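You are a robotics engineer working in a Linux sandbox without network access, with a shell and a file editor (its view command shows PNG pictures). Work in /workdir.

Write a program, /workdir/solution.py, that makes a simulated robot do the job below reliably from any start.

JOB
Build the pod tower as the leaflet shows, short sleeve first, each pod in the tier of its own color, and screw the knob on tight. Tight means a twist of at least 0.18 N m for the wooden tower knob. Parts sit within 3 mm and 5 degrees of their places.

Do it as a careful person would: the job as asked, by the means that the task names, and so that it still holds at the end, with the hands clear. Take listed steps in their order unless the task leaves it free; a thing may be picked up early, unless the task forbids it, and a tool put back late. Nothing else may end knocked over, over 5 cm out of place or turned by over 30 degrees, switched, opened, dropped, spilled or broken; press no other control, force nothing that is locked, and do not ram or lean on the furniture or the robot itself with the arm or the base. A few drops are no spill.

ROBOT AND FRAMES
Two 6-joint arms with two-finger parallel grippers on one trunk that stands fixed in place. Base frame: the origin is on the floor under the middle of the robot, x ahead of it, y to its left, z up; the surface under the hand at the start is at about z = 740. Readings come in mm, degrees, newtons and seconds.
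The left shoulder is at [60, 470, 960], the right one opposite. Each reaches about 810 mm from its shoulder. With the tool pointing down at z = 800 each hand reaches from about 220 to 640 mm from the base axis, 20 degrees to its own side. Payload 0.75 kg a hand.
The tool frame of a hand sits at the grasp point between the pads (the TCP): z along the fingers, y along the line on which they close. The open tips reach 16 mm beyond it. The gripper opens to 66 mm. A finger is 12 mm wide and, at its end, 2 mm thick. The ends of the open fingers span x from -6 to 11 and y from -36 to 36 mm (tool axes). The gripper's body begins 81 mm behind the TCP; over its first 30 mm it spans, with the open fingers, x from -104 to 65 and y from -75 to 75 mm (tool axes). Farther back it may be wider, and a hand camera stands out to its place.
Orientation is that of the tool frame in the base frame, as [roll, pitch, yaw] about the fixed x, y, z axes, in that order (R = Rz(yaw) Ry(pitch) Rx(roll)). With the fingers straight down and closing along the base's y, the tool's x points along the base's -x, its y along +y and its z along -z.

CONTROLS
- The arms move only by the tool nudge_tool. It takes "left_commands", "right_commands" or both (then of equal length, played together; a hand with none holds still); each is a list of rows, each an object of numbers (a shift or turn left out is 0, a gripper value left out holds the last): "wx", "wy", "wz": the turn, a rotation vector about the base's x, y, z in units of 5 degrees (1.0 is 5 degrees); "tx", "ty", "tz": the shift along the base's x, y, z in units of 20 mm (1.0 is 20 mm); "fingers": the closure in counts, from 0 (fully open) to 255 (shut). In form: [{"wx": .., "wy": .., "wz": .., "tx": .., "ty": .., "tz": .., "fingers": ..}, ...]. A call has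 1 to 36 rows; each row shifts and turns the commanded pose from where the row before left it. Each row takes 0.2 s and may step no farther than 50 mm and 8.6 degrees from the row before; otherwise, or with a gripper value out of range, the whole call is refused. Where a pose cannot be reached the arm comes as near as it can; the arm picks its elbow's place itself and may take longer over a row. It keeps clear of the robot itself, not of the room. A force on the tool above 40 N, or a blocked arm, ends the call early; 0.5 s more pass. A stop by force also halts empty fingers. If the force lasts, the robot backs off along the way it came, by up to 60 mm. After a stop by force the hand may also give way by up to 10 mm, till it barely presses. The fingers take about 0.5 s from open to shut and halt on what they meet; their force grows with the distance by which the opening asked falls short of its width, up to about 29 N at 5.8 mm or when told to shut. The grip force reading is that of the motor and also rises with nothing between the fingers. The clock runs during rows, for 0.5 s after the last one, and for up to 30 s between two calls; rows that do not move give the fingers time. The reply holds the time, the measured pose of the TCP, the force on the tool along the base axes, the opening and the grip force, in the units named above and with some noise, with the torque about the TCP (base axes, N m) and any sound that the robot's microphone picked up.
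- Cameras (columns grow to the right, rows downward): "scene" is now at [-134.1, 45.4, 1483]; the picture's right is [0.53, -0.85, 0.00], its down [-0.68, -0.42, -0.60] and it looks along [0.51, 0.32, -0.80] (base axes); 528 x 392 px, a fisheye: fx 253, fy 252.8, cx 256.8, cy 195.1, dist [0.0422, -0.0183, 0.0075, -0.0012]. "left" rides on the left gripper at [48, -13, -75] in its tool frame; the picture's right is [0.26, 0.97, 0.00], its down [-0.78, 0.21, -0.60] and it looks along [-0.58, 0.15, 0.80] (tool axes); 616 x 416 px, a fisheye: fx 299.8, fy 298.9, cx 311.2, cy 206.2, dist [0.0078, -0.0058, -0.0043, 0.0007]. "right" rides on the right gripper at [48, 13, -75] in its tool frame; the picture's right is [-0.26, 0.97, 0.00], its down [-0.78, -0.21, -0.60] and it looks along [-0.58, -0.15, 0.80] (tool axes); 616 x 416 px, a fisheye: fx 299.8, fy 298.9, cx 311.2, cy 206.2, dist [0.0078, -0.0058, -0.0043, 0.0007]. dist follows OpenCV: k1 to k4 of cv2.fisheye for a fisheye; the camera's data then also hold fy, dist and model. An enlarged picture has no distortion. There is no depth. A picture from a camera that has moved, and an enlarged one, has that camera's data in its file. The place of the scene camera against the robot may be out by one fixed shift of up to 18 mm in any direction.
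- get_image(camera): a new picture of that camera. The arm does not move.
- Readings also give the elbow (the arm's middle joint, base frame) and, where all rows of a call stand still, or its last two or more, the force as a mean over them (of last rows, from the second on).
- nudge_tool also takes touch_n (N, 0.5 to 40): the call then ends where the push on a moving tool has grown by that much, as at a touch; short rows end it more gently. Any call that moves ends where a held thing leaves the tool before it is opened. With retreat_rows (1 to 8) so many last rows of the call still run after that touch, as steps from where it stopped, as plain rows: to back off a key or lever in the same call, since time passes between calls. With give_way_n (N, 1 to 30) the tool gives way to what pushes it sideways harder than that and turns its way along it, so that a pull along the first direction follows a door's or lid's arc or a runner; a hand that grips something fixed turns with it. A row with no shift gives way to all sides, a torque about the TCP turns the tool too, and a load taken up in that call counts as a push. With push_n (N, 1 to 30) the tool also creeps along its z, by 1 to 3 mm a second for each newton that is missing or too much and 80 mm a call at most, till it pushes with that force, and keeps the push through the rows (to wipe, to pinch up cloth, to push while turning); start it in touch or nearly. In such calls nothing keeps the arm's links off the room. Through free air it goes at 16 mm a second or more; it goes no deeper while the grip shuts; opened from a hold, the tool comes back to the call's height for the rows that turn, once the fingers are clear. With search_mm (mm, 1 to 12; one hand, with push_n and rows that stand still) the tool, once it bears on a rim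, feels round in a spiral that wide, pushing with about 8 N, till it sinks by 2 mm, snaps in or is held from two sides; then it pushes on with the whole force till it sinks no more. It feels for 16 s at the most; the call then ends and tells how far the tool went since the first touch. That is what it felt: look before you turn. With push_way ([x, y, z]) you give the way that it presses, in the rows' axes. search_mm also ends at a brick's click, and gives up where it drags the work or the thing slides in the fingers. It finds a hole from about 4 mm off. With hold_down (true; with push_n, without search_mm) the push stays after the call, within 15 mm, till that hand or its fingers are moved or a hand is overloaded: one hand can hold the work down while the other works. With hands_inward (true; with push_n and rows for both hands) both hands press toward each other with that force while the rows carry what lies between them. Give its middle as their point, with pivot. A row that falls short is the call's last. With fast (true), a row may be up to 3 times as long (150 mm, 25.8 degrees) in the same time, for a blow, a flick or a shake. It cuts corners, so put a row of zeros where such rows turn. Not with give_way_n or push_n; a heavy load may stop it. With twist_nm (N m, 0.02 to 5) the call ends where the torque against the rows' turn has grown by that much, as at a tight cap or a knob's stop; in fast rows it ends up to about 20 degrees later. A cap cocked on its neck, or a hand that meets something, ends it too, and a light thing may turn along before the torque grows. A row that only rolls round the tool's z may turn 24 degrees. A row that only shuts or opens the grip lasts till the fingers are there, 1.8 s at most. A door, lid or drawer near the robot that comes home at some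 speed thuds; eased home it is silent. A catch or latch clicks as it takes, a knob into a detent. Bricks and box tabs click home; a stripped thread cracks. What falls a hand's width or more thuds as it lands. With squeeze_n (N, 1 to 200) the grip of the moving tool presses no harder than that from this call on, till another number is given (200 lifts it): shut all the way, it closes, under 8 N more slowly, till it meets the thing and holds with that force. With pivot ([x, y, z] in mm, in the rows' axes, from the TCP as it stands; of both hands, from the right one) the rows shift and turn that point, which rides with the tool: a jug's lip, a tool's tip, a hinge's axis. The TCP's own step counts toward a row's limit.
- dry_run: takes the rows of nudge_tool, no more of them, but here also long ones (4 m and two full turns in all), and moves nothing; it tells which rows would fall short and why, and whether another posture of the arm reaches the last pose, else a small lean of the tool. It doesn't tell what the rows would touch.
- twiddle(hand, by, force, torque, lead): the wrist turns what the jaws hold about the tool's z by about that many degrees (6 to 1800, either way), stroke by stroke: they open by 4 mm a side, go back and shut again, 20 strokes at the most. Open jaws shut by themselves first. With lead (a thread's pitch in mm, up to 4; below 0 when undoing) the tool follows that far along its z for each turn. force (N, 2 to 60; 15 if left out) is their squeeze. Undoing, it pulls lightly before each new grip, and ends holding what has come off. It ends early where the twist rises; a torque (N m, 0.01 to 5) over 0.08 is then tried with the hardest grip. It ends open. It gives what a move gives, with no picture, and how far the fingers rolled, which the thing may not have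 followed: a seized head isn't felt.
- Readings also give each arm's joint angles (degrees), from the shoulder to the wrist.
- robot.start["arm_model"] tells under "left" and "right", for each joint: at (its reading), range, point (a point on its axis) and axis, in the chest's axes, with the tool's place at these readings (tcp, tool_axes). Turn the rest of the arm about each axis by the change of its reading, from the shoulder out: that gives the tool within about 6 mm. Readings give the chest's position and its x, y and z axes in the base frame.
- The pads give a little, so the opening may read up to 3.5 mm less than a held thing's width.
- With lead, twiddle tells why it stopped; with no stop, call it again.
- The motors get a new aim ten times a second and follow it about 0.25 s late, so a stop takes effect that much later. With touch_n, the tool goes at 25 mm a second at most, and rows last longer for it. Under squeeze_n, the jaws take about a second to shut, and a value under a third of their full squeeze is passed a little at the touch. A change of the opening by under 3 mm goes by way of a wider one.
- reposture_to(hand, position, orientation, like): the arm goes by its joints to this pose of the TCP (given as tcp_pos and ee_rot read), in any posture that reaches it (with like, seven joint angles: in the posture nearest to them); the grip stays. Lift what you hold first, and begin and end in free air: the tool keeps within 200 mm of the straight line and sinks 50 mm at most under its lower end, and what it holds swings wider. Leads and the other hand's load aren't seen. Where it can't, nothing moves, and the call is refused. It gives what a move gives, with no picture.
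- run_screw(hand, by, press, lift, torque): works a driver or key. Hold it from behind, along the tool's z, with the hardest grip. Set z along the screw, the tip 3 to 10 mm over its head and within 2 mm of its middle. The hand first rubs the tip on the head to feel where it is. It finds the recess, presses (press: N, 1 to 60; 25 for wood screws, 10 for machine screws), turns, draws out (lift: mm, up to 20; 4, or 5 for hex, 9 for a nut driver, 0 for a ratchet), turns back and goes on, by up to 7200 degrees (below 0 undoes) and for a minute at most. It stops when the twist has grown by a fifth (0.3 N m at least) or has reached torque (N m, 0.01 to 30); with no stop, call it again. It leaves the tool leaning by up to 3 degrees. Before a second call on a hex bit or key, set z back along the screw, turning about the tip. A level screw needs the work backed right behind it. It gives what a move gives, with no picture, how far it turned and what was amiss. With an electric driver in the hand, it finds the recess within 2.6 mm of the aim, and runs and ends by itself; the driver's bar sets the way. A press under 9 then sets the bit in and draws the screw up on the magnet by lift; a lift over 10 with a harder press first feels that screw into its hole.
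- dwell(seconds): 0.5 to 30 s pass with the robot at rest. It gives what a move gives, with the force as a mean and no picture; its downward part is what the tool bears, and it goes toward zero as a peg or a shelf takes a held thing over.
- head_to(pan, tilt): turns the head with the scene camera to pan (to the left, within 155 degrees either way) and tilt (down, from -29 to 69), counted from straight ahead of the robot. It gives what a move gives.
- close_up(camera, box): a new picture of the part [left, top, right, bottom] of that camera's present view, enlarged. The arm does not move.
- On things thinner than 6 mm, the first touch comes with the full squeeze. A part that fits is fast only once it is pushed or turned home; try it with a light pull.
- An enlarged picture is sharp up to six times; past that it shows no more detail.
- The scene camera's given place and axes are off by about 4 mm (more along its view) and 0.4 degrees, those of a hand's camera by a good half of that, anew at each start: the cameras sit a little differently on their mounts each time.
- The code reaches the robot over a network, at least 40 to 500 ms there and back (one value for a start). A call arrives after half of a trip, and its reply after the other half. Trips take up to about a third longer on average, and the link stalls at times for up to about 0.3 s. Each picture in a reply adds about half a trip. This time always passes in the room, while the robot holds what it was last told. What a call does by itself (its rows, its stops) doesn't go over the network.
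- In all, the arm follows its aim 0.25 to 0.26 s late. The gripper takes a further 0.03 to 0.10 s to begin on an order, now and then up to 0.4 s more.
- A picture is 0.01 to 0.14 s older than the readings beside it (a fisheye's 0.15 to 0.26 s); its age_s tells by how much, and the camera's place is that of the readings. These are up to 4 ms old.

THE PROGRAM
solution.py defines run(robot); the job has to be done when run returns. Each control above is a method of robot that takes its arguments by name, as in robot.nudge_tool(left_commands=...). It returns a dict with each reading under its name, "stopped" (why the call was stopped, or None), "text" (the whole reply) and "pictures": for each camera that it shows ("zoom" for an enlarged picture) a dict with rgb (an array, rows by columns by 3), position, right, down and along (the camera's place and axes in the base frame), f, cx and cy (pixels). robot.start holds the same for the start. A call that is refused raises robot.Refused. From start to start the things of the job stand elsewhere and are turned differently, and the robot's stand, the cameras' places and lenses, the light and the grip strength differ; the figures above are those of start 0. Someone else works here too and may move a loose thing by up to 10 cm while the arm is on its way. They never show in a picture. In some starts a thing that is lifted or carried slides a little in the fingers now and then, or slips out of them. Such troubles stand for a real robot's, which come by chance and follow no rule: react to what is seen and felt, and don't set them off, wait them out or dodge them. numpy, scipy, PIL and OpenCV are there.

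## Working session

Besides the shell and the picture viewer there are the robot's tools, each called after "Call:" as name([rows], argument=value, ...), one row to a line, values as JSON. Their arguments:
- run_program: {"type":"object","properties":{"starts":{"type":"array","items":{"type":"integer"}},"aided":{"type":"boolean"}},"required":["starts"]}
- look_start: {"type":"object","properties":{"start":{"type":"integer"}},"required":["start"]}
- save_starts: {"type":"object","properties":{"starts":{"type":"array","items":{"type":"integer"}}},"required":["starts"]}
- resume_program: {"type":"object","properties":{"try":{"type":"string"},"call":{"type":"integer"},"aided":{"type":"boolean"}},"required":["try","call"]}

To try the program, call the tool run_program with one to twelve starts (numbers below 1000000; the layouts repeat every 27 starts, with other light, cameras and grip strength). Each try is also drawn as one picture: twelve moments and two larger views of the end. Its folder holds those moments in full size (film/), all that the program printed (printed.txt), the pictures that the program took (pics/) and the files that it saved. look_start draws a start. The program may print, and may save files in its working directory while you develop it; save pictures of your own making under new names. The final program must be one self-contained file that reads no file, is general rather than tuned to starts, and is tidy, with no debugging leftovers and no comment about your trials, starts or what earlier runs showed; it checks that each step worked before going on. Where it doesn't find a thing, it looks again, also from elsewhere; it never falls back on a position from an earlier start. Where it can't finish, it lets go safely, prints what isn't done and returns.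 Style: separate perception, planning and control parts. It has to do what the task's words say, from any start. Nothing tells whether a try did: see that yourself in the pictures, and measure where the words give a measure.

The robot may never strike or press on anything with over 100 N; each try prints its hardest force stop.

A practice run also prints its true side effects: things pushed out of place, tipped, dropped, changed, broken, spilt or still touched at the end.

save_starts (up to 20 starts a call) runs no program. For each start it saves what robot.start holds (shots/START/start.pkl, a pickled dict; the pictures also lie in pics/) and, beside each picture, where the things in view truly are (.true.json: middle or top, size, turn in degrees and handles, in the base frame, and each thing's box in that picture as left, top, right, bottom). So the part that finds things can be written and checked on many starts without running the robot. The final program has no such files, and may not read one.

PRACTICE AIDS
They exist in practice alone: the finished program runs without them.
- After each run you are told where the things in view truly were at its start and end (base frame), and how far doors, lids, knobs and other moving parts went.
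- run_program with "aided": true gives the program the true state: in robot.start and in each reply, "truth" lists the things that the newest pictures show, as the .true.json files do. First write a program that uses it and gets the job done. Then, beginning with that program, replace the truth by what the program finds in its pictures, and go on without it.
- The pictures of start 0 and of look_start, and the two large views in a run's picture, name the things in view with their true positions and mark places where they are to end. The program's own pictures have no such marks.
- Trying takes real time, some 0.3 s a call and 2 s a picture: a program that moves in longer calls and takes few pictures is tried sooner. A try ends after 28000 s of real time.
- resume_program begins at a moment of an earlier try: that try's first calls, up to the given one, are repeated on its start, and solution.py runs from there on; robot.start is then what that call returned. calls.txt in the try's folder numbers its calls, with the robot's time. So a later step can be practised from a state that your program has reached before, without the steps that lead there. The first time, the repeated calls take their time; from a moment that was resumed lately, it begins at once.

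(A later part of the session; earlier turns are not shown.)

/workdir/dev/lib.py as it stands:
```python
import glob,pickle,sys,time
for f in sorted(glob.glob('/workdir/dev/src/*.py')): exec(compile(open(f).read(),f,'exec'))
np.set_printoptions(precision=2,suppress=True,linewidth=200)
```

```bash
cd /workdir; cat dev/src/55_site*; cat dev/dbg.py
```

```text
# ======================================================================================
# Planning: where the tower is built, and where parts are put aside
# ======================================================================================

UPRIGHT_REACH = 550.0  # how far from its shoulder a hand can screw the knob on


@dataclass
class Site:
    """Where the foot is to stand, the parts in its way, and the hand and tool pose that drag it there."""

    pose: Pose
    swept: np.ndarray
    blockers: list
    hand: str = None
    tool: Pose = None


def present_site(world):
    return Site(world.foot.pose, footprint(world.foot.corners), [])


def spans(points):
    """The level distances from the left and the right shoulder."""
    return np.stack([norm((points - SHOULDER[hand])[..., :2]) for hand in HANDS], -1)


def drag_grip(planner, shift):
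    """The cost, hand and tool pose of the best grip on the post for dragging the foot by the shift."""
    foot = planner.world.foot
    options = [(hand, tool) for tilt in (34, 42, 50, 58) for tool in grips_at(foot, tilt) for hand in HANDS]
    bounds = np.array([sum(planner.approach_strain(hand, tool.shifted(share * shift)) for share in (0, 0.5, 1.1)) / 3
                       for hand, tool in options])
    index, cost = cheapest(bounds, lambda i: planner.approach_crowding(foot, options[i][1]))
    return (cost, None, None) if index is None else (cost, *options[index])


def choose_site(planner):
    """A site where one hand can screw the knob on and both can serve the tower, with the least to clear away."""
    world = planner.world
    foot, plate = world.foot, world.foot.pose.to_world(rounded_square(62.5, 4, 0, 16))
    places = np.r_[[foot.pose.p], lattice(range(280, 620, 15), range(-240, 241, 15), [TABLE])]
    shifts, near, far = places - foot.pose.p, spans(places).min(1), spans(places).max(1)
    moving = norm(shifts) > 0
    bounds = norm(shifts) / 250 + 1.2 * moving + (np.maximum(near - 500, 0) / 55) ** 2 + (np.maximum(far - 625, 0) / 45) ** 2
    bounds[near > UPRIGHT_REACH - 20 * moving] = np.inf
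    for knob in (part for part in world.loose if part.kind == "knob"):
        bounds += 0.8 * (spans(knob.middle)[spans(places).argmin(1)] > 570)
    inland, sites = distance_to(~world.table | (world.clutter > 0)), {}

    def further_cost(index):
        swept = np.r_[plate, plate + shifts[index]]
        sides = ConvexHull(swept[:, :2]).equations
        blockers = [part for part in world.loose
                    if moving[index] and (part.corners[:, :2] @ sides[:, :2].T + sides[:, 2]).max(1).min() < 22]
        sites[index] = Site(foot.pose.shifted(shifts[index]), footprint(swept), blockers)
        if not moving[index]:
            return 0.0
        if look_up(inland, plate + shifts[index]).min() < 30:
            return np.inf
        cost = sum(1 + 0.5 * part.shape.square for part in blockers)
        if bounds[index] + cost < best[0]:
            strain, sites[index].hand, sites[index].tool = drag_grip(planner, shifts[index])
            cost += strain / 2
            best[0] = min(best[0], bounds[index] + cost)
        return cost

    best = [np.inf]
    return sites.get(cheapest(bounds, further_cost)[0])


def free_spots(world, part, site):
    """Seats on the open table for a part, the handiest first."""
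    others = world.without(part)
    taken = np.any([~world.table, world.clutter > 0, site.swept, *(footprint(p.corners) for p in others.parts)], axis=0)
    spots = lattice(range(260, 700, 20), range(-600, 601, 20), [TABLE])
    elbow_room = np.minimum(look_up(distance_to(taken), spots), look_up(distance_to(site.swept), spots) - 20) - part.shape.radius
    near, main = spans(spots).min(1), spans(spots)[:, spans(site.pose.p).argmin()]
    behind = (spots[:, 0] > site.pose.p[0]) & (abs(spots[:, 1] - 1.3 * site.pose.p[1]) < 120)
    cost = (np.maximum(45 - elbow_room, 0) / 25) ** 2 + norm(spots - part.middle) / 700 + 1.5 * behind
    cost += (np.maximum(abs(near - 420) - 80, 0) / 70) ** 2 + np.maximum(main - 530, 0) / (20 if part.kind == "knob" else 500)
    cost[elbow_room < 14] = np.inf
    for _ in range(45):
        if np.isinf(cost).all():
            break
        spot = spots[cost.argmin()]
        cost[norm(spots - spot) < 50] = np.inf
        yield spot


def table_seats(spot, rest, drop=6):
    turns = range(0, 90, 15) if rest.lean < 5 else range(0, 360, 30)
    return [Seat(Pose(spot, rz(angle)) @ rest, LIFT, drop, "table") for angle in turns]


def readiness(planner, part, site):
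    """A test of whether the part could go straight from a pose to the tower when its turn has come."""
    later = planner.given(planner.world.without(part).ahead(part.kind, site.pose))
    seats = tower_seats(later.world)
    return lambda pose: later.transfer([part.at(pose)], seats, enough=4) is not None


def plan_relay(planner, part, site):
    """A transfer that stands the part on a free spot from which it can go to the tower."""
    ready = readiness(planner, part, site)
    for spot in free_spots(planner.world, part, site):
        seats = table_seats(spot, Pose())
        plan = planner.transfer([part], seats, 1.0)
        if plan and ready(plan.placing.seat.pose):
            return plan
        seats = [seat for seat in seats if plan and part.shape.square and ready(seat.pose)]
        if seats and (plan := planner.transfer([part], seats, 1.0)):
            return plan
    return None


def plan_standing(planner, part, site):
    """A transfer that stands the part on any free spot."""
    return first(planner.transfer([part], table_seats(spot, Pose()), 1.0) for spot in free_spots(planner.world, part, site))


def plan_laying(planner, part, site):
    """A transfer that lays a fallen part on its side in such a way that it can be stood up from there."""
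    cleared = planner.given(planner.world.without(part))
    rests = sorted((rest for rest in part.shape.rests() if 5 < rest.lean < 120), key=lambda rest: rest.lean)
    for spot, rest in itertools.product(itertools.islice(free_spots(planner.world, part, site), 12), rests):
        shoulder = SHOULDER[HANDS[spans(spot).argmin()]]
        for seat in sorted(table_seats(spot, rest, 14), key=lambda s: s.pose.R[:, 2] @ (spot - shoulder))[:5]:
            plan = planner.transfer([part], [seat], 1.0)
            if plan and cleared.transfer([part.at(seat.pose)], table_seats(spot, Pose()), 4):
                return plan
    return None


def plan_nearing(planner, part, site):
    """A transfer that takes a part which can't go straight to the tower one step nearer to that."""
    plan = plan_relay(planner, part, site) if part.pose.lean < 125 or part.shape.two_way else None
    if plan is None and 5 < part.pose.lean < 125:
        plan = plan_standing(planner, part, site)
    if plan is None and part.pose.lean > 5:
        plan = plan_laying(planner, part, site)
    return plan


def plan_making_room(planner, part, site):
    """A transfer that takes away another loose part which keeps the part from being brought to the tower."""
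    world = planner.world
    others = [other for other in world.loose if other is not part]
    for other in sorted(others, key=lambda other: norm(other.middle - part.middle) + norm(other.middle - site.pose.p)):
        freed = planner.given(world.without(other))
        plan = freed.transfer([part], tower_seats(world), 4) or plan_nearing(freed, part, site)
        if plan:
            needed = np.any([footprint(ring(part.shape.radius + 50) + p) for p in (part.middle, plan.placing.goal.p)], axis=0)
            if plan := plan_standing(planner, other, replace(site, swept=site.swept | needed)):
                return plan
    return None


def plan_setting_down(planner, hand, load, site):
    """A placing that puts a held part on a free spot: upright, or else in any way that it can rest."""
    for drop, rest in itertools.product((6, 25), sorted(load.shape.rests(), key=lambda rest: rest.lean)):
        for spot in free_spots(planner.world, load.at(Pose(site.pose.p)), site):
            if placing := planner.placing(hand, load.shape, load.pose.inv(), table_seats(spot, rest, drop)):
                return placing
    return None


# ---------------- development wrapper ----------------
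import pickle, time, traceback, os
np.set_printoptions(precision=1, suppress=True, linewidth=220)
NM={'pod tower foot':'foot','short spacer sleeve':'short sleeve','long spacer sleeve':'long sleeve','red tower tier':'red tier','green tower tier':'green tier','dark roast pod':'red pod','decaf pod':'green pod','brass ferrule':'ferrule','wooden tower knob':'knob'}
class D: fresh=False; fumble=None; fumbles=0; n=0; t=0; truth={}; f=None; depth=0; b=None; last=None; dumps=0; t0=time.time()
def log(*a):
    if D.f is None: D.f=open('log.txt','w')
    print('%4d %5.0f '%(D.n,D.t)+'  '*D.depth+' '.join(str(x) for x in a),file=D.f,flush=True)
class Proxy:
    def __init__(s,r): s.r=r; s.start=r.start; s.Refused=r.Refused; D.last=r.start
    def __getattr__(s,name):
        f=getattr(s.r,name)
        def g(**kw):
            drop=False
            if name=='nudge_tool' and D.fumble is not None and D.b:
                key=[k for k in kw if k.endswith('_commands')][0]; rows=kw[key]; arm=D.b.arms[key[:-9]]
                if arm.load and len(rows)>6 and len(kw)==1:
                    if D.fumble<len(rows):
                        k=min(D.fumble,29); rows=[dict(x) for x in rows[:k+2]]; rows[k]['fingers']=float(max(0,255*(1-(arm.load.shape.width+22)/66)))
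                        kw={key:rows+[{'tx':0.}]*3+[{'fingers':255.}]}; drop=True; D.fumble=None
                    else: D.fumble-=len(rows)
            try: r=f(**kw)
            except s.r.Refused as e:
                log('REFUSED',name,e); raise
            if D.t>LIMIT: raise Stuck('dev time limit')
            D.n+=1; D.t=r.get('t',D.t); D.last=r
            if 'truth' in r and r.get('pictures'): D.truth=r['truth']
            if drop: r['stopped']='FUMBLE at %s'%np.array(r[arm.hand+'_tcp_pos'])
            if r.get('stopped'): log('STOP',r['stopped'])
            for k in r:
                if 'reach' in k or 'sound' in k or 'heard' in k: log('NOTE',k,r[k])
            return r
        return g
def tr(kind,near):
    c=[t for t in (D.truth or []) if NM.get(t['name'])==kind]
    if not c: return None
    return min(c,key=lambda t:norm(np.array(t['centre'])-near))
def cmp(part):
    t=tr(part.kind,part.middle)
    if t is None: return ''
    d=part.middle-np.array(t['centre'])
    if part.kind=='foot': d[2]=0
    if part.kind=='foot': d=(part.pose.to_world([0,0,POST_TOP])-[*t['centre'][:2],909])
    return 'err %s'%d+(' yaw %.1f'%wrap(part.pose.yaw-t['yaw'],90) if part.shape.square else '')+(' lean %.1f/%.0f'%(part.pose.lean,t.get('tilt',0)) if part.pose.lean>0.5 or t.get('tilt') else '')
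def show(x):
    if isinstance(x,Arm): return x.hand
    if isinstance(x,Part): return '%s@%s'%(x.kind,x.pose.p)
    if isinstance(x,Pose): return 'P%s t%.0f'%(x.p,180-x.lean)
    if isinstance(x,Transfer): return 'T(%s tilt%.0f cost%.1f %s)'%(show(x.part),180-(x.part.pose@x.grip).lean,x.cost,show(x.placing))
    if isinstance(x,Placing): return 'Pl(%s %s %s rel%d)'%(x.hand,x.seat.on,x.goal.p,x.release)
    if isinstance(x,Site): return 'Site(%s %s %s)'%(x.pose.p,x.hand,[p.kind for p in x.blockers])
    if isinstance(x,(list,tuple)): return '['+' '.join(show(y) for y in x[:4])+']'
    if isinstance(x,(float,np.floating)): return '%.2f'%x
    if isinstance(x,np.ndarray) and x.size<9: return str(x)
    if isinstance(x,(str,int,bool,np.bool_,type(None))): return str(x)
    return type(x).__name__
def trace(owner,name,after=None,enter=True):
    f=getattr(owner,name) if owner else globals()[name]
    def g(*a,**k):
        args=a[1:] if owner and owner is not Arm else a
        head=name+' '+(' '.join(show(x) for x in args) if enter else show(args[1]) if name=='sight_part' else '')
        if enter: log(head)
        D.depth+=1; c=time.process_time()
        try: r=f(*a,**k)
        finally: D.depth-=1
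        t=after and after(a,r); c=time.process_time()-c
        if t is not None and t is not False and t is not np.False_: log('=>' if enter else head+' =>',t,'(%.0fs)'%c if c>2 else '')
        return r
    if owner: setattr(owner,name,g)
    else: globals()[name]=g
def dump(name,obj):
    pickle.dump(obj,open('%s_%04d.pkl'%(name,D.n),'wb'))
def lite(v): return (v.camera,[(p.kind,p.pose,None if p.kind!='fingers' else p.shape) for p in v.screens])
def flat(parts): return [(p.kind,p.pose) for p in parts]
def after_survey(a,r):
    b=a[0]; w=b.world
    s='tower %d loose %d missing %s'%(len(w.tower),len(w.loose),w.missing(b.loads))
    if D.truth and w.tower:
        s+=' | foot '+cmp(w.foot)+' skews %s'%['%.1f/%s'%(w.skew(p),tr(p.kind,p.middle) and tr('foot',p.middle) and wrap(tr(p.kind,p.middle)['yaw']-tr('foot',p.middle)['yaw'],90)) for p in w.tower[1:] if p.shape.square]
        bad=[(p.kind,cmp(p)) for p in w.loose if tr(p.kind,p.middle) and norm(p.middle-tr(p.kind,p.middle)['centre'])>10]
        if bad: s+=' | BAD %s'%bad
        for k in set(w.missing(b.loads)): s+=' | TRUE %s %s'%(k,[(t['centre'],t.get('tilt')) for t in D.truth if NM.get(t['name'])==k and all(norm(p.middle-t['centre'])>12 for p in w.parts if p.kind==k)])
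        s+=''.join(' | FALLEN %s lean %.0f'%(show(p),p.pose.lean) for p in w.loose if p.pose.lean>5 or w.perched(p))+' suspects %d'%len(b.suspects)*bool(b.suspects)
    save_state(b)
    return s
def save_state(b):
    w=b.world
    st=dict(n=D.n,models={h:a.model.__dict__ for h,a in b.arms.items()},corr=b.eyes.correction,tower=flat(w.tower),loose=flat(w.loose),table=np.packbits(w.table),shape=w.table.shape,
        strangers=w.strangers,scene=b.surveyed[0].camera,truth=D.truth,clutter=(w.clutter/20).astype(np.uint8),loads={h:(a.load and (a.load.kind,a.load.pose)) for h,a in b.arms.items()},
        misc={k:v for k,v in b.__dict__.items() if isinstance(v,(int,float,bool,np.bool_))})
    import gzip; gzip.open('state_%04d.pkl.gz'%D.n,'wb',compresslevel=1).write(pickle.dumps(plain(st)))
def plain(x):
    if isinstance(x,Pose): return ('POSE',x.p,x.R)
    if isinstance(x,Part): return ('PART',x.kind,plain(x.pose),[s.corners for s in x.shape.solids] if x.kind=='fingers' else None)
    if isinstance(x,Camera): return ('CAM',plain(x.__dict__))
    if isinstance(x,Sight): return ('VIEW',plain(x.camera),plain(x.screens))
    if isinstance(x,World): return ('WORLD',x.table,(x.clutter/20).astype(np.uint8),plain(x.tower),plain(x.loose))
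    if isinstance(x,dict): return {k:plain(v) for k,v in x.items()}
    if isinstance(x,list): return [plain(v) for v in x]
    if isinstance(x,tuple): return tuple(plain(v) for v in x)
    return x
def unplain(x):
    if isinstance(x,tuple) and x and isinstance(x[0],str):
        if x[0]=='POSE': return Pose(x[1],x[2])
        if x[0]=='PART':
            if x[3] is None: return Part(x[1],unplain(x[2]))
            return fingers_at(unplain(x[2]),2*abs(x[3][0][:,1]).min()-(len(x[3])>2))
        if x[0]=='CAM':
            c=Camera.__new__(Camera); c.__dict__.update(unplain(x[1])); return c
        if x[0]=='VIEW': return View(unplain(x[1]),unplain(x[2]))
        if x[0]=='WORLD': return World(x[1],x[2].astype(np.float32)*20,x[2]>0,unplain(x[3]),unplain(x[4]))
    if isinstance(x,dict): return {k:unplain(v) for k,v in x.items()}
    if isinstance(x,list): return [unplain(v) for v in x]
    if isinstance(x,tuple): return tuple(unplain(v) for v in x)
    return x
def keep(name,a,r):
    if KEEP: pickle.dump(plain((a,r,D.truth)),open('%s_%04d.pkl'%(name,D.n),'wb'))
    return ''
AIMED={}; FUMBLE={}; MAXF=5; LIMIT=2200; KEEP=True; MOVES=[]
def install():
    for n in ('pick','place','drag','turn_knob','seek','resume_knob','catch_thread'):
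        if hasattr(Builder,n): trace(Builder,n)
    trace(Builder,'survey',after_survey,False); trace(Builder,'set_up',after_survey,False)
    for n in ('stroke','tighten'): trace(Builder,n,lambda a,r:'%s twist %.2f q5 %.0f z %.1f'%(r,a[1].twist,a[1].q[5],a[1].tool.p[2]),False)
    trace(Arm,'settle',lambda a,r:'%s miss %s'%(r,-a[0].miss(a[1],a[2])),False)
    trace(Arm,'glide',lambda a,r:'%s miss %s'%(r,-a[0].miss(a[1],a[2])),False)
    trace(Arm,'lower',lambda a,r:'%s miss %s F %s'%(r,a[0].tool.p-a[1].p,a[0].reply[a[0].hand+'_ft_force']),False)
    trace(Arm,'fingers',lambda a,r:a[1]==0 and a[0].opening,False)
    trace(None,'choose_site',lambda a,r:show(r),False)
    trace(None,'sight_part',lambda a,r:'%.2f moved %s %s'%(r[1],r[0].pose.p-a[1].pose.p,cmp(r[0]))+keep('part',a,r),False)
    trace(None,'sight_load',lambda a,r:'%.2f moved %s turned %s %s'%(r[1],r[0].middle-a[2].middle,turn_of(r[0].pose.R@a[2].pose.R.T),cmp(r[0].moved(a[1])))+keep('load',a,r),False)
    trace(None,'sight_tower',lambda a,r:'%.2f tip moved %s yaw %.1f %s'%(r[1],r[0].to_world(a[1].tip)-a[1].tip,r[0].yaw,cmp(a[2].moved(r[0])))+keep('tower',a,r),False)
    trace(None,'seating',lambda a,r:r[1]>0.4 and '%.2f moved %s yaw %.1f %s'%(r[1],r[0].pose.p-a[2].pose.p,wrap(r[0].pose.yaw-a[2].pose.yaw,90),cmp(r[0])),False)
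    pk=Builder.pick
    def pick(s,plan):
        D.fumble=None; fresh=plan.part.pose.lean<5 and not s.world.perched(plan.part); pk(s,plan)
        rng=np.random.default_rng(int(abs(s.arms['left'].q[0])*1e4+D.n))
        if rng.random()<FUMBLE.get(plan.part.kind.split()[-1],0) and plan.part.pose.lean<5 and D.fumbles<MAXF: D.fumble=int(rng.integers(2,45)); D.fumbles+=1
        D.fresh=fresh
    Builder.pick=pick
    pl=Builder.place
    def place(s,placing):
        arm=s.arms[placing.hand]; rng=np.random.default_rng(int(abs(s.arms['left'].q[0])*1e4+D.n))
        if D.fresh and rng.random()<AIMED.get(arm.load.kind.split()[-1],0) and D.fumbles<MAXF and s.setbacks==0:
            for _ in range(60):
                ts=[p for p in s.world.parts if p.shape.square]+[s.world.foot]*2+[s.world.parts[rng.integers(len(s.world.parts))]]
                t=ts[rng.integers(len(ts))]; mid=arm.load.moved(arm.tool).middle
                tool=arm.tool.shifted((t.middle+[*rng.uniform(-1,1,2)*(t.shape.radius*0.55),0]-mid)*[1,1,0]); need=rng.uniform(9,25)
                while s.planner.room.leeway(tool,arm.opening+22,arm.load)<need and tool.p[2]<1100: tool=tool.shifted(5*UP)
                if s.planner.strain(arm.hand,tool)<3:
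                    D.fumbles+=1; s.travel(arm,arm.model.joints(tool)); log('FUMBLE over',show(t),'from',arm.load.moved(arm.tool).middle)
                    arm.fingers(min(66,arm.load.shape.width+22)); arm.fingers(0); s.require(arm,True,''); break
        D.fresh=False
        return pl(s,placing)
    Builder.place=place
    trace(None,'find_stray',lambda a,r:'%.2f %s %s places %d'%(r[1],show(r[0]),cmp(r[0]),len(a[2]))+keep('stray',a,r),False); trace(Builder,'inspect')
    for n in ('plan_nearing','plan_making_room','plan_standing','plan_setting_down'): trace(None,n,lambda a,r:show(r),False)
    trace(Builder,'straighten'); trace(Arm,'haul',lambda a,r:'miss %s'%(a[0].tool.p-a[1].p),False)
    fo=Arm.follow
    def follow(s,path,rest=0,contact=False,**o):
        if not np.isfinite(path).all(): log('NAN PATH'); return False
        q0=s.q; _,aim,slack=s.rows_along(path); r=fo(s,path,rest,contact,**o)
        if len(path)==1 and contact and rest==2 or len(path)==0: log('creep q5 %.1f twist %.2f'%(s.q[5],s.twist))
        MOVES.append((D.n,s.hand,q0,np.array(path),aim,slack,s.q,contact,s.load and s.load.kind,rest,r,s.reply[s.hand+'_ft_force'],s.reply[s.hand+'_ft_torque'])); return r
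    Arm.follow=follow
    init=Builder.__init__
    def new(s,*a): init(s,*a); D.b=s
    Builder.__init__=new
    si=Setback.__init__
    def sinit(s,*a): si(s,*a); log('SETBACK',*a)
    Setback.__init__=sinit
def load_state(b,path):
    import gzip; st=unplain(pickle.loads(gzip.open(path).read())); D.n=st['n']
    for h,a in b.arms.items():
        a.model.__dict__.update(st['models'][h]); a.load=st['loads'][h] and Part(*st['loads'][h])
    b.eyes.correction=st['corr']; b.__dict__.update(st['misc'])
    b.believe(World(np.unpackbits(st['table'])[:np.prod(st['shape'])].reshape(st['shape'])>0,st['clutter'].astype(np.float32)*20,st.get('strangers',st['clutter']>0),[Part(*p) for p in st['tower']],[Part(*p) for p in st['loose']]))
    return st
RESUME=None
_run=run
def run(robot):
    install()
    if RESUME:
        def set_up(b): b.eyes.face_table(); load_state(b,RESUME); b.surveyed=b.eyes.scene(),b.world
        Builder.set_up=set_up
    try: _run(Proxy(robot))
    except Exception:
        log(traceback.format_exc()); print(traceback.format_exc()[-700:])
    pickle.dump(MOVES,open('moves.pkl','wb'))
    import resource; log('END real %.0f cpu %.0f mem %d'%(time.time()-D.t0,time.process_time(),resource.getrusage(0).ru_maxrss//1024))
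```

```bash
cd /workdir; cat dev/src/70_build*
```

```text
# ======================================================================================
# Control: the steps of the job
# ======================================================================================

PARK = {hand: inverse(hand, Pose([280, 540 * SIDE[hand], 1080], TOOL_DOWN)) for hand in HANDS}
TIGHT = 0.3  # N m at the wrist, beyond its own friction
MOST_SKEW = 2.5  # how far a full tier may be turned against the foot


class Setback(Exception):
    """A step didn't work; the robot may look and try again."""


class Stuck(Exception):
    """The job can't be finished."""


def lower_end(load, tool):
    """The middle of a held part's lower face, in the tool's frame."""
    ends = load.pose.to_world([[0, 0, 0], [0, 0, load.shape.height]])
    return ends[tool.to_world(ends)[:, 2].argmin()]


def holding(arm, goal, height=0.0):
    """The tool's pose that holds the arm's load at a height over the goal."""
    return goal.shifted(height * UP) @ arm.load.pose.inv()


class Builder:
    def __init__(self, robot):
        self.arms = {hand: Arm(robot, hand) for hand in HANDS}
        self.eyes = Eyes(robot)
        self.world = self.planner = self.site = None
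        self.margin = 50.0  # the room that is kept when travelling
        self.setbacks = 0  # since the tower last grew
        self.sought = set()  # the missing kinds that have been searched for
        self.surveyed = None  # the last mosaic and the world that it showed
        self.suspects = []  # pixels of the mosaic at which a missing part may have come to lie
        self.straightenings = 0
        self.tight = False

    def believe(self, world):
        self.world = world
        self.planner = Planner(world, {hand: arm.model for hand, arm in self.arms.items()}, self.setbacks)

    @property
    def loads(self):
        return [arm.load for arm in self.arms.values() if arm.load]

    # ---- Moving -----------------------------------------------------------------------

    def require(self, arm, worked, what):
        """Raises a setback if the hand has lost its load or a move didn't work."""
        if arm.load and arm.opening < arm.load.shape.width - 7:
            kind, arm.load = arm.load.kind, None
            raise Setback(f"the {kind} slipped out of the fingers")
        if not worked:
            raise Setback(f"could not {what}")

    def travel(self, arm, q):
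        self.require(arm, np.isfinite(q).all(), "reach the next pose")
        corners = self.planner.route(arm.hand, arm.q, q, arm.opening, arm.load, self.margin)
        self.require(arm, arm.swing(corners), "move freely")

    def park(self, but=None):
        for arm in self.arms.values():
            for _ in range(3):
                if arm.hand != but and abs(arm.q - PARK[arm.hand]).max() > 5:
                    with suppress(Setback):
                        self.travel(arm, PARK[arm.hand])

    # ---- Looking ----------------------------------------------------------------------

    def set_up(self):
        """Clears the view, finds the parts and learns the arms' errors."""
        for hand, arm in self.arms.items():
            arm.swing([raised(hand, arm.q, 1080), PARK[hand]])
        self.eyes.face_table()
        self.believe(first_world(self.eyes.scene()))
        pods = [part for part in self.world.loose if part.kind.endswith("pod")]
        if len(pods) < 4:
            raise Stuck("too few pods are in view")
        calibration = Calibration(self.eyes.scene(anew=False).camera, pods)
        shots = [(arm, camera) for arm in self.arms.values() for camera in self.calibrate(arm, calibration, pods)]
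        self.eyes.correction, self.margin = calibration.unpack(calibration.values)[1], 25.0
        view = self.eyes.scene()
        self.believe(first_world(view, [arm.model.locate(camera) for arm, camera in shots]))
        self.surveyed = view, self.world

    def calibrate(self, arm, calibration, pods):
        """Looks at the pods from varied postures; gives the pictures that were of use."""
        region = distance_to(np.any([footprint(pod.corners) for pod in pods], axis=0)) < 70
        postures = varied_lookouts(self.planner, arm.hand, self.eyes.lenses[arm.hand], calibration.lids)
        cameras = []
        for q in itertools.islice(postures, 14):
            with suppress(Setback):
                self.travel(arm, q)
                view = self.eyes.hand(arm)
                seen = find_parts(view, [pod.kind for pod in pods], region, spread=(8, 8, 8, 2, 2, 5))
                cameras += [view.camera] * calibration.add(arm.hand, view.camera, seen)
                for hand, model in calibration.unpack(calibration.values)[0].items():
                    self.arms[hand].model = model
            if len(cameras) == 7:
                break
        self.believe(self.world)
        self.park()
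        if len(cameras) < 4:
            raise Stuck(f"the {arm.hand} hand's camera doesn't find the pods")
        return cameras

    def survey(self):
        """Clears the view and brings the world up to date, checking what was put on the tower last."""
        self.park()
        view = self.eyes.scene()
        world = updated_world(view, self.surveyed[0], self.world, self.loads)
        if len(world.tower) > len(self.world.tower):
            self.setbacks = 0
        self.sought &= set(world.missing())
        earlier, self.surveyed = self.surveyed, (view, world)
        self.suspects = changed_patches(earlier, self.surveyed) + self.suspects if self.setbacks or world.missing() else []
        self.believe(world)

    def look_round(self, points, odds, count, focus=None):
        """Gives what the hands' cameras see of the points from so many places."""
        for hand, q in itertools.islice(searching_lookouts(self.planner, self.eyes.lenses, points, odds), count):
            self.park(but=hand)
            self.arms[hand].fingers(FULL_OPENING)
            self.travel(self.arms[hand], q)
            yield self.eyes.hand(self.arms[hand], focus)

    def inspect(self, pixel):
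        """Looks from close by for missing parts, lying in whatever way, behind a pixel of the mosaic."""
        scene = self.surveyed[0]
        places = {kind: self.planner.room.perches(scene.camera, pixel, SHAPES[kind]) for kind in self.world.missing()}
        points = np.concatenate(list(places.values()))
        around = np.concatenate([ring(SHAPES[kind].radius + 35, count=8) + p for kind in places for p in places[kind]])
        views = [scene, *self.look_round(points, np.ones(len(points)), 3, around)]
        for kind in places:
            part, match = find_stray([view.behind(self.world.parts) for view in views], kind, places[kind])
            if match > GOOD_MATCH:
                self.believe(self.world.found(part))

    def seek(self, kind):
        """Searches with the hands' cameras, first where the scene camera saw a change or can't see at all."""
        wanting = self.world.missing().count(kind)
        for _ in range(min(len(self.suspects), 4)):
            self.inspect(self.suspects.pop(0))
            if self.world.missing().count(kind) < wanting:
                return
        scene, points, table = self.surveyed[0], level_points(10 * CELL), self.world.table[::10, ::10]
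        hidden = sample(scene.covered_by(self.world.parts).astype(np.float32), scene.camera.project(points)) > 0.5
        odds = 0.05 + hidden + (distance_to(self.world.clutter > 0) < 20)[::10, ::10]
        for view in self.look_round(points[table], odds[table], 10):
            self.believe(search_table(view, self.world, self.loads, BY_HAND))
            if self.world.missing().count(kind) < wanting:
                return
        raise Setback(f"could not find the {kind}")

    def check_load(self, arm, also=np.zeros((0, 3))):
        """Measures how the part lies in the fingers; gives the view, which also shows the given points."""
        load = arm.load.moved(arm.tool)
        view = self.eyes.hand(arm, np.r_[load.corners, also] if load.shape.radius < 20 else None)
        load, match = sight_load(view, arm.tool, arm.load)
        self.require(arm, match > FAIR_MATCH, f"make out the {load.kind} in the fingers")
        arm.load = load
        return view.behind([load.moved(arm.tool)])

    def take_aim(self, arm, placing):
        """Hovers over the seat and measures the load and the tower; gives the goal as the hand's camera sees it."""
        seat, views = placing.seat, []
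        hover = holding(arm, placing.goal, seat.entry)
        if seat.on == "table":
            self.travel(arm, arm.model.joints(hover))
            self.check_load(arm)
            return placing.goal
        top = np.r_[ring(30, 0), ring(30, -50)] + self.world.tip
        for peek in self.planner.peeks(arm.hand, hover, arm.load, self.eyes.lenses[arm.hand]) * (seat.on != "tier"):
            self.travel(arm, arm.model.joints(peek))
            views.append(self.eyes.hand(arm, top).behind([arm.load.moved(arm.tool)]))
        self.travel(arm, arm.model.joints(hover))
        views.append(self.check_load(arm, top))
        motion, match = sight_tower([view.behind(self.world.loose) for view in views], self.world, seat.bearer)
        self.require(arm, match > FAIR_MATCH, "find the tower where it was")
        return motion @ placing.goal

    # ---- Handling ---------------------------------------------------------------------

    def close_on(self, arm, part, grip):
        """Looks at a part from close by, moves in and grips it; gives the part as it was seen."""
        arm.fingers(wide_open(part.shape))
        self.travel(arm, arm.model.joints(backed_off(part.pose @ grip)))
        seen, match = sight_part(self.eyes.hand(arm).behind(self.world.without(part).parts), part)
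        if match < FAIR_MATCH:
            if part in self.world.loose:
                self.suspects.insert(0, self.surveyed[0].camera.project(part.middle))
                self.believe(replace(self.world.without(part), strangers=self.world.strangers | footprint(part.corners)))
            raise Setback(f"the {part.kind} is no longer where it was")
        tool = seen.pose @ grip
        reached = arm.line(tool.toward(backed_off(tool), 0.12), 60) and arm.settle(tool, PADS, 1.0)
        if reached:
            arm.fingers(0)
        if not reached or not -7 < arm.opening - part.shape.width < 2 + 4 * part.shape.square:
            self.let_go(arm, part.shape, backed_off(arm.tool))
            raise Setback(f"could not grip the {part.kind}")
        return seen

    def let_go(self, arm, shape, retreat):
        arm.relax()
        arm.fingers(just_open(shape))
        arm.load = None
        arm.line(retreat)

    def pick(self, plan):
        arm, tip = self.arms[plan.placing.hand], self.world.tip
        seen = self.close_on(arm, plan.part, plan.grip)
        self.believe(self.world.without(plan.part))
        arm.load = seen.moved(arm.tool.inv())
        arm.load.pose.p[1] -= arm.load.middle[1]
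        on_post = norm((seen.middle - tip)[:2]) < 8
        lift = tip[2] + HOVER - seen.pose.p[2] if on_post else LIFT
        self.require(arm, arm.line(arm.tool.shifted(lift * UP), contact=on_post), f"lift the {seen.kind}")

    def place(self, placing):
        """Takes the held part to its seat and leaves it there."""
        arm, seat = self.arms[placing.hand], placing.seat
        part = Part(arm.load.kind, seat.pose)
        goal = self.take_aim(arm, placing)
        release = self.planner.release_for(arm.hand, part.shape, holding(arm, placing.goal), seat)
        self.require(arm, release is not None, f"seat the {part.kind} as it now lies in the fingers")
        hover = holding(arm, goal, seat.entry)
        try:
            if seat.on == "table":
                self.set_down(arm, goal, release)
            elif seat.on == "tier":
                self.sink_pod(arm, goal, release, self.world.skew(seat.bearer))
            else:
                self.thread(arm, goal, seat.entry - HOVER)
                if seat.on == "post":
                    self.slide_down(arm, holding(arm, goal, release))
                else:
                    self.catch_thread(arm, goal.shifted((seat.entry - HOVER) * UP).p)
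        except Setback:
            arm.line(arm.tool.shifted((hover.p[2] - arm.tool.p[2]) * UP), 50, contact=True)
            raise
        if seat.on == "thread":
            self.turn_knob(arm, arm.load.moved(arm.tool))
        else:
            self.let_go(arm, part.shape, arm.tool.shifted((hover.p[2] - arm.tool.p[2]) * UP))
        self.believe(replace(self.world, loose=self.world.loose + [part]) if seat.on == "table"
                     else replace(self.world, unsure=[part]))

    def set_down(self, arm, goal, release):
        lined_up = arm.settle(holding(arm, goal, release + 20), arm.load.middle, 2.5)
        self.require(arm, lined_up and arm.lower(holding(arm, goal, release - 1), 2.5), f"set the {arm.load.kind} down")

    def sink_pod(self, arm, goal, release, skew):
        """Lowers a pod into its hole, drawing a tier that is turned against the foot straight with it."""
        middle = arm.load.middle
        self.require(arm, arm.settle(holding(arm, goal, POD_BODY + 8), middle, 1.5), "line up the pod")
        straight = nudge(self.world.foot.pose, [0, 0, 0, 0, 0, -np.clip(1.2 * skew, -6, 6)])
        low = holding(arm, Pose(straight.to_world(goal.p), goal.R), release)
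        self.require(arm, arm.lower(low.shifted(6 * UP), 5), "lower the pod into its hole")
        arm.glide(low, middle, 0.6, steps=4)
        self.require(arm, arm.tool.p[2] < low.p[2] + 8, "lower the pod into its hole")

    def thread(self, arm, goal, tip):
        """Slips the held part's hole over the stud, whose tip is that high over the goal."""
        load, hole = arm.load, lower_end(arm.load, arm.tool)
        lined_up = arm.line(holding(arm, goal, tip + 11), 25) and arm.glide(holding(arm, goal, tip + 3), hole, load.shape.aim)
        self.require(arm, lined_up, f"line up the {load.kind}")
        way = arm.miss(holding(arm, goal, tip - (5 if load.kind == "knob" else 9)), hole)[2]
        self.require(arm, arm.lower(arm.tool.shifted(way * UP), 4.5), f"get the {load.kind} over the stud")
        self.check_load(arm)
        self.require(arm, norm(lower_end(arm.load, arm.tool) - hole) < 4, f"get the {load.kind} over the stud")

    def slide_down(self, arm, low):
        """Takes a threaded part down the post, easing it back and a little aside where it binds."""
        for aside in [np.zeros(3), *ring(1.0, count=4)]:
            if arm.lower(low.shifted(aside), 6):
                return
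            self.require(arm, arm.line(arm.tool.shifted(5 * UP), 25, contact=True), f"free the {arm.load.kind}")
        self.require(arm, False, f"slide the {arm.load.kind} down the post")

    def drag(self, site):
        """Slides the foot to the site by its post."""
        arm, foot = self.arms[site.hand], self.world.foot
        self.close_on(arm, foot, foot.pose.inv() @ site.tool)
        start = arm.tool
        arm.haul(start.shifted(site.pose.p - foot.pose.p + UP))
        moved = (arm.tool.p - start.p) * [1, 1, 0]
        arm.relax()
        arm.fingers(wide_open(foot.shape))
        arm.line(backed_off(arm.tool))
        self.believe(replace(self.world, tower=[part.moved(Pose(moved)) for part in self.world.tower]))

    # ---- The knob ---------------------------------------------------------------------

    def stroke(self, arm, axis):
        """Turns the gripped knob as far as the wrist goes; tells whether it turned freely all the way."""
        start, angle = arm.tool, STROKE + arm.q[5] * SIDE[arm.hand]
        shares = np.linspace(0, 1, int(abs(angle) / 8) + 2)[1:]
        path = [arm.model.joints(nudge(Pose(axis), [0, 0, -3 - s, 0, 0, -angle * s]) @ start) for s in shares]
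        return arm.follow(path, contact=True, twist_nm=0.2)

    def catch_thread(self, arm, tip):
        """Gives the knob its first turn, and checks that the stud has drawn it in."""
        self.stroke(arm, tip)
        self.check_load(arm)
        self.require(arm, arm.load.moved(arm.tool).pose.p[2] < tip[2] - 4, "catch the thread with the knob")

    def tighten(self, arm, friction):
        """Leans on the knob by degrees; tells whether the twist has grown to tight."""
        for lead in (3, 4, 5, 5.5, 6, 6, 6.5, 6.5, 7, 7, 7, 7):
            if arm.q[5] * SIDE[arm.hand] < -STROKE - 5:
                break
            arm.follow([arm.q - [0, 0, 0, 0, 0, lead * SIDE[arm.hand]]], rest=2, contact=True)
            if arm.twist > TIGHT + friction:
                arm.follow([], rest=2, contact=True)
                if arm.twist > TIGHT + friction - 0.04:
                    return True
        return False

    def turn_knob(self, arm, knob):
        """Screws the knob down, stroke by stroke, until it is tight; starts at it and ends over it."""
        shape, frictions = knob.shape, [0.04]
        for _ in range(16):
            arm.relax()
            arm.fingers(just_open(shape) + 3)
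            arm.load = None
            arm.swing([np.r_[arm.q[:5], STROKE * SIDE[arm.hand]]], 400)
            knob, match = sight_part(self.eyes.hand(arm), knob.at(Pose(knob.pose.p)))
            grip = Pose(knob.pose.p + (shape.pinch + PADS[2]) * UP, tool_axes(arm.tool.yaw + 180, 0))
            if match < FAIR_MATCH or not arm.settle(grip, PADS, 1.0):
                break
            arm.fingers(0)
            if self.stroke(arm, knob.pose.p):
                frictions.append(arm.twist)
            elif self.tighten(arm, np.clip(np.median(frictions), 0, 0.1)):
                self.tight = True
                break
        self.let_go(arm, shape, arm.tool.shifted(40 * UP))

    def resume_knob(self):
        """Goes back to a knob that is on the stud but not yet tight."""
        knob = self.world.tower[-1]
        self.believe(replace(self.world.without(knob), unsure=[knob]))
        arm = self.arms[HANDS[spans(knob.pose.p).argmin()]]
        over = Pose(knob.pose.p + (knob.shape.pinch + PADS[2] + 40) * UP, TOOL_DOWN)
        arm.fingers(wide_open(knob.shape))
        self.travel(arm, np.r_[arm.model.joints(over)[:5], STROKE * SIDE[arm.hand]])
        self.require(arm, arm.line(Pose(over.p - 40 * UP, arm.tool.R), 40), "reach the knob")
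        self.turn_knob(arm, knob)

    # ---- The whole job ----------------------------------------------------------------

    def move(self, plan, what):
        if plan is None:
            raise Setback(f"found no way to {what}")
        self.pick(plan)
        self.place(plan.placing)

    def unload(self, arm, to_tower):
        """Places a part that is still in the hand: on the tower if it may and can go there, else on the table."""
        placing = to_tower and self.planner.placing(arm.hand, arm.load.shape, arm.load.pose.inv(), tower_seats(self.world))
        placing = placing or plan_setting_down(self.planner, arm.hand, arm.load, self.site or present_site(self.world))
        if placing is None:
            raise Stuck(f"found no place to put the {arm.load.kind} down")
        self.place(placing)

    def prepare(self):
        """Takes one step toward a site with all parts within reach of it; tells whether one was needed."""
        self.site = site = choose_site(self.planner)
        if site is None:
            raise Stuck("found no site within reach for the tower")
        if site.blockers:
            plans = (way(self.planner, part, site) for way in (plan_nearing, plan_standing) for part in site.blockers)
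            self.move(first(plans), "clear the tower's site")
        elif site.hand:
            self.drag(site)
        else:
            plan = first(plan_nearing(self.planner, part, site) for part in self.world.loose
                         if not readiness(self.planner, part, site)(part.pose))
            if plan is None:
                self.site = None
                return False
            self.move(plan, "hand a part over")
        return True

    def straighten(self, tier):
        """Takes a pod out of a tier that is turned against the foot, and draws the tier straight by putting it back."""
        self.straightenings += 1
        worlds = [replace(self.world.without(pod), loose=[pod, *self.world.loose]) for pod in layer_of(tier, self.world.tower)[1:]]
        plans = [(self.planner.given(world).transfer(world.loose[:1], tower_seats(world)), world) for world in worlds]
        plan, world = min(plans, key=lambda option: option[0].cost if option[0] else np.inf)
        if plan:
            self.believe(world)
            self.move(plan, f"straighten the {tier.kind}")

    def plan_freeing(self, part):
        """A transfer that takes a part off whatever it lies on: to the tower if it is due, else to the table."""
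        due = self.site is None and part.kind == self.world.open_seats()[0]
        detours = (way(self.planner, part, self.site or present_site(self.world)) for way in (plan_nearing, plan_standing))
        return due and self.planner.transfer([part], tower_seats(self.world)) or first(detours)

    def fetch(self, kind):
        """Brings a part of the kind to the tower, or at least a step nearer to it."""
        if all(part.kind != kind for part in self.world.loose):
            return self.seek(kind)
        parts = [part for part in self.world.loose if part.kind == kind]
        detours = (way(self.planner, part, present_site(self.world))
                   for way in (plan_nearing, plan_making_room, plan_standing) for part in parts)
        return self.move(self.planner.transfer(parts, tower_seats(self.world)) or first(detours), f"move the {kind}")

    def next_step(self):
        """Does the one thing that is needed next."""
        world = self.world
        if not world.tower:
            return self.seek("foot")
        kind, _ = world.open_seats()
        for arm in self.arms.values():
            if arm.load:
                return self.unload(arm, arm.load.kind == kind and self.site is None and self.setbacks % 3)
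        if kind is None:
            return self.resume_knob()
        if unsought := set(world.missing()) - self.sought:
            self.sought |= {min(unsought)}
            return self.seek(min(unsought))
        if plan := first(self.plan_freeing(part) for part in world.loose if world.perched(part)):
            return self.move(plan, "take a part off another")
        if len(world.tower) == 1 and self.prepare():
            return None
        top = world.tower[-1]
        if top.kind.endswith("pod") and kind != top.kind and self.straightenings < 4:
            tier = layer_of(top, world.tower)[0]
            if abs(world.skew(tier)) > MOST_SKEW:
                return self.straighten(tier)
        return self.fetch(kind)

    def build(self):
        self.set_up()
        for _ in range(80):
            if self.tight and self.world.complete:
                return
            try:
                self.next_step()
            except Setback as setback:
                print(f"Setback: {setback}.")
                self.setbacks += 1
                if self.setbacks > 7:
                    raise Stuck(str(setback)) from setback
            self.survey()
        raise Stuck("too many steps were needed")

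    def give_up(self):
        """Puts down whatever is held and withdraws; gives the steps that aren't done."""
        if self.world is None:
            return ["all"]
        for arm in self.arms.values():
            for _ in range(3):
                with suppress(Setback, Stuck):
                    if arm.load:
                        self.unload(arm, False)
            if arm.load:
                above = arm.tool
                arm.lower(above.shifted((TABLE - arm.load.moved(above).corners[:, 2].min()) * UP), 2)
                self.let_go(arm, arm.load.shape, above)
        self.park()
        placed = Counter(part.kind for part in self.world.tower)
        return [kind for kind, _, seats in STEPS if placed[kind] < len(seats)] + ["screwing the knob down tight"]


def run(robot):
    builder = Builder(robot)
    try:
        builder.build()
        print("The tower is built and the knob is tight.")
    except (Stuck, robot.Refused) as reason:
        print(f"Stopped: {reason}. Not done: {', '.join(builder.give_up())}.")
```

```bash
cd /workdir/runs; for s in 108 109 110 111 112 113; do echo "== $s"; grep -E "SETBACK|STOP|END|REFUSED|NAN" 031_start$s/log.txt | cut -c1-170; grep "skews" 031_start$s/log.txt | tail -1 | cut -c1-200; done
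```

```text
== 108
 613  1460       STOP stopped in row 35 (left hand): the torque grew by the amount asked; the commanded pose is now the measured one
 630  1487 END real 2185 cpu 114 mem 378
 630  1487 survey  => tower 15 loose 0 missing [] | foot err [-1.1  0.2  0. ] yaw -0.1 skews ['0.7/1.0', '-1.1/-1.0'] (2s)
== 109
 200   491   SETBACK the red pod is no longer where it was
 303   703     STOP stopped in row 10 (right hand): the force on the tool changed by as much as was asked; the commanded pose now lies on the row's line, as far along as 
 537  1187       STOP stopped in row 34 (right hand): the torque grew by the amount asked; the commanded pose is now the measured one
 555  1210 END real 1863 cpu 105 mem 408
 555  1210 survey  => tower 15 loose 0 missing [] | foot err [-0.8  0.2  0. ] yaw 1.0 skews ['-1.5/-1.0', '-0.9/0.0'] (2s)
== 110
 364   894   SETBACK the green pod is no longer where it was
 543  1354       STOP stopped in row 36 (left hand): the torque grew by the amount asked; the commanded pose is now the measured one
 559  1381 END real 2009 cpu 131 mem 375
 559  1381 survey  => tower 15 loose 0 missing [] | foot err [ 2.6 -2.2 -0. ] yaw -0.2 skews ['0.4/0.0', '-1.9/-2.0'] (2s)
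== 111
  79   251   SETBACK could not set the knob down
 540  1201       STOP stopped in row 36 (left hand): the torque grew by the amount asked; the commanded pose is now the measured one
 556  1224 END real 1836 cpu 123 mem 380
 556  1224 survey  => tower 15 loose 0 missing [] | foot err [-1.   1.5 -0. ] yaw 0.7 skews ['-2.5/-1.0', '-1.8/-1.0'] (2s)
== 112
 158   404   SETBACK could not grip the red pod
 308   722     STOP stopped in row 11 (right hand): the force on the tool changed by as much as was asked; the commanded pose now lies on the row's line, as far along as 
 310   725     STOP stopped in row 5 (right hand): the force on the tool changed by as much as was asked; the commanded pose now lies on the row's line, as far along as t
 328   763   STOP stopped in row 10 (left hand): the held thing left the tool; the commanded pose is now the measured one
 328   763   SETBACK the green pod slipped out of the fingers
 363   848   SETBACK could not make out the green pod in the fingers
 369   866   SETBACK could not make out the green pod in the fingers
 375   884   SETBACK could not make out the green pod in the fingers
 381   900   SETBACK could not make out the green pod in the fingers
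 387   916   SETBACK could not make out the green pod in the fingers
 393   932   SETBACK could not make out the green pod in the fingers
 401   960     STOP stopped in row 9 (left hand): the force on the tool changed by as much as was asked; the commanded pose now lies on the row's line, as far along as th
 401   960   SETBACK could not set the green pod down
 589  1392       STOP stopped in row 36 (left hand): the torque grew by the amount asked; the commanded pose is now the measured one
 602  1412 END real 2120 cpu 126 mem 381
 602  1412 survey  => tower 15 loose 0 missing [] | foot err [-3.7  0.1 -0. ] yaw 0.1 skews ['1.1/1.0', '0.1/0.0'] (2s)
== 113
 362   860     STOP stopped in row 10 (right hand): the force on the tool changed by as much as was asked; the commanded pose now lies on the row's line, as far along as 
 483  1117   SETBACK could not grip the ferrule
 612  1438       STOP stopped in row 20 (left hand): the torque grew by the amount asked; the commanded pose is now the measured one
 628  1459 END real 2205 cpu 130 mem 375
 628  1459 survey  => tower 15 loose 0 missing [] | foot err [-0.1  1.8 -0. ] yaw 0.6 skews ['-3.0/-2.0', '-2.8/-2.0'] (2s)
```

```bash
cd /workdir; cat dev/dl.py; cat /tmp/ed.py
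```

```text
exec(open('/workdir/dev/lib.py').read())
exec(open('/workdir/dev/dbg.py').read().split("RESUME=None")[0])
def ld(f): return unplain(pickle.load(open(f,'rb')))
def over(view,sets,k=2,crop=None):
    im=cv2.resize(np.clip((view.camera.rgb/255.)**0.7*255,0,255).astype(np.uint8),None,fx=k,fy=k,interpolation=cv2.INTER_CUBIC)
    allp=[]
    for parts,col in sets:
        px=view.edges(parts)[1]; allp.append(px)
        for u in px: cv2.circle(im,tuple((((u+0.5)*k-0.5)*16).astype(int).tolist()),18,col,-1,cv2.LINE_AA,4)
    if crop:
        px=np.concatenate(allp)*k; c=(px.min(0)+px.max(0))/2; h=int(np.ptp(px,axis=0).max()/2+crop)
        im=cv2.getRectSubPix(im,(2*h,2*h),tuple(c.tolist()))
    return im
def sheet(ims,ncol,w,out='/tmp/o.png'):
    ims=[cv2.resize(i,(w,int(w*i.shape[0]/i.shape[1])),interpolation=cv2.INTER_AREA) for i in ims]; h=max(i.shape[0] for i in ims)
    S=np.zeros((h*((len(ims)+ncol-1)//ncol),w*ncol,3),np.uint8)
    for n,i in enumerate(ims): S[n//ncol*h:n//ncol*h+i.shape[0],n%ncol*w:n%ncol*w+w]=i
    cv2.imwrite(out,S[...,::-1])
def label(im,t):
    s=im.shape[1]/400; cv2.putText(im,t,(5,int(18*s)),0,0.55*s,(255,255,0),max(1,int(s)),cv2.LINE_AA); return im
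import json,gzip,os
def pic(f):
    d=json.load(open(f[:-4]+'.json')); d['rgb']=cv2.imread(f)[...,::-1].copy(); return d
def state(run,n):
    st=unplain(pickle.loads(gzip.open('/workdir/runs/%s/state_%04d.pkl.gz'%(run,n)).read()))
    st['world']=World(np.unpackbits(st['table'])[:np.prod(st['shape'])].reshape(st['shape'])>0,st['clutter'].astype(np.float32)*20,st.get('strangers',st['clutter']>0),[Part(*p) for p in st['tower']],[Part(*p) for p in st['loose']])
    ms={}
    for h in HANDS: ms[h]=ArmModel(h); ms[h].__dict__.update(st['models'][h])
    st['models']=ms
    return st
def states(run): return sorted(int(f[-11:-7]) for f in glob.glob('/workdir/runs/%s/state_*'%run))
def scene_at(run,n):
    """the mosaic of the survey that ended with state n"""
    fs=sorted(glob.glob('/workdir/runs/%s/pics/*_zoom.png'%run),key=lambda f:int(os.path.basename(f).split('_')[0]))
    fs=[f for f in fs if json.load(open(f[:-4]+'.json'))['position'][2]>1400]
    k=states(run).index(n)+1; whole=sorted(glob.glob('/workdir/runs/%s/pics/*_scene.png'%run))[1]
    c=state(run,n)['corr']; cams=[Camera(pic(f)) for f in [whole]+fs[3*k:3*k+3]]
    return View(mosaic([t.at(c@t.told) for t in cams]))
def plot_world(w,out='/tmp/o.png',marks=()):
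    im=np.where(w.table[...,None],np.uint8([110,130,150]),np.uint8([40,40,40])); im=np.where((w.clutter>0)[...,None],np.uint8([200,200,200]),im)
    col={'red':(200,40,40),'green':(40,160,60),'dark':(0,0,0),'steel':(220,220,255),'brass':(240,200,0),'wood':(150,90,30)}
    for p in w.parts: im[footprint(p.corners)]=col[p.shape.paint]
    im=cv2.resize(im,None,fx=2,fy=2,interpolation=cv2.INTER_NEAREST)
    for m,c in marks: cv2.circle(im,tuple((cell_of(m)*2).astype(int).tolist()),3,c,-1)
    if out: cv2.imwrite(out,im[...,::-1])
    return im
def scene_at(run,n):
    st=state(run,n)
    if 'scene' in st: return View(st['scene'])
    calls=[int(l.split()[0]) for l in open('/workdir/runs/%s/calls.txt'%run) if 'close_up' in l or 'get_image' in l]
    fs=sorted(glob.glob('/workdir/runs/%s/pics/*.png'%run),key=lambda f:int(os.path.basename(f).split('_')[0]))[3:]
    fs=[f for c,f in zip(calls,fs) if c<=n and json.load(open(f[:-4]+'.json'))['position'][2]>1400]
    cams=[Camera(pic(f)) for f in fs[:1]+fs[-3:]]
    return View(mosaic([t.at(st['corr']@t.told) for t in cams]))
def sub(f,a,b):
    f='/workdir/dev/src/'+f if not f.startswith('/') else f
    s=open(f).read(); assert s.count(a)==1,(f,s.count(a),a[:80]); open(f,'w').write(s.replace(a,b))
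def between(f,a,b,new):
    f='/workdir/dev/src/'+f if not f.startswith('/') else f
    s=open(f).read(); i=s.index(a); j=len(s) if b is None else s.index(b,i); open(f,'w').write(s[:i]+new+s[j:])
```

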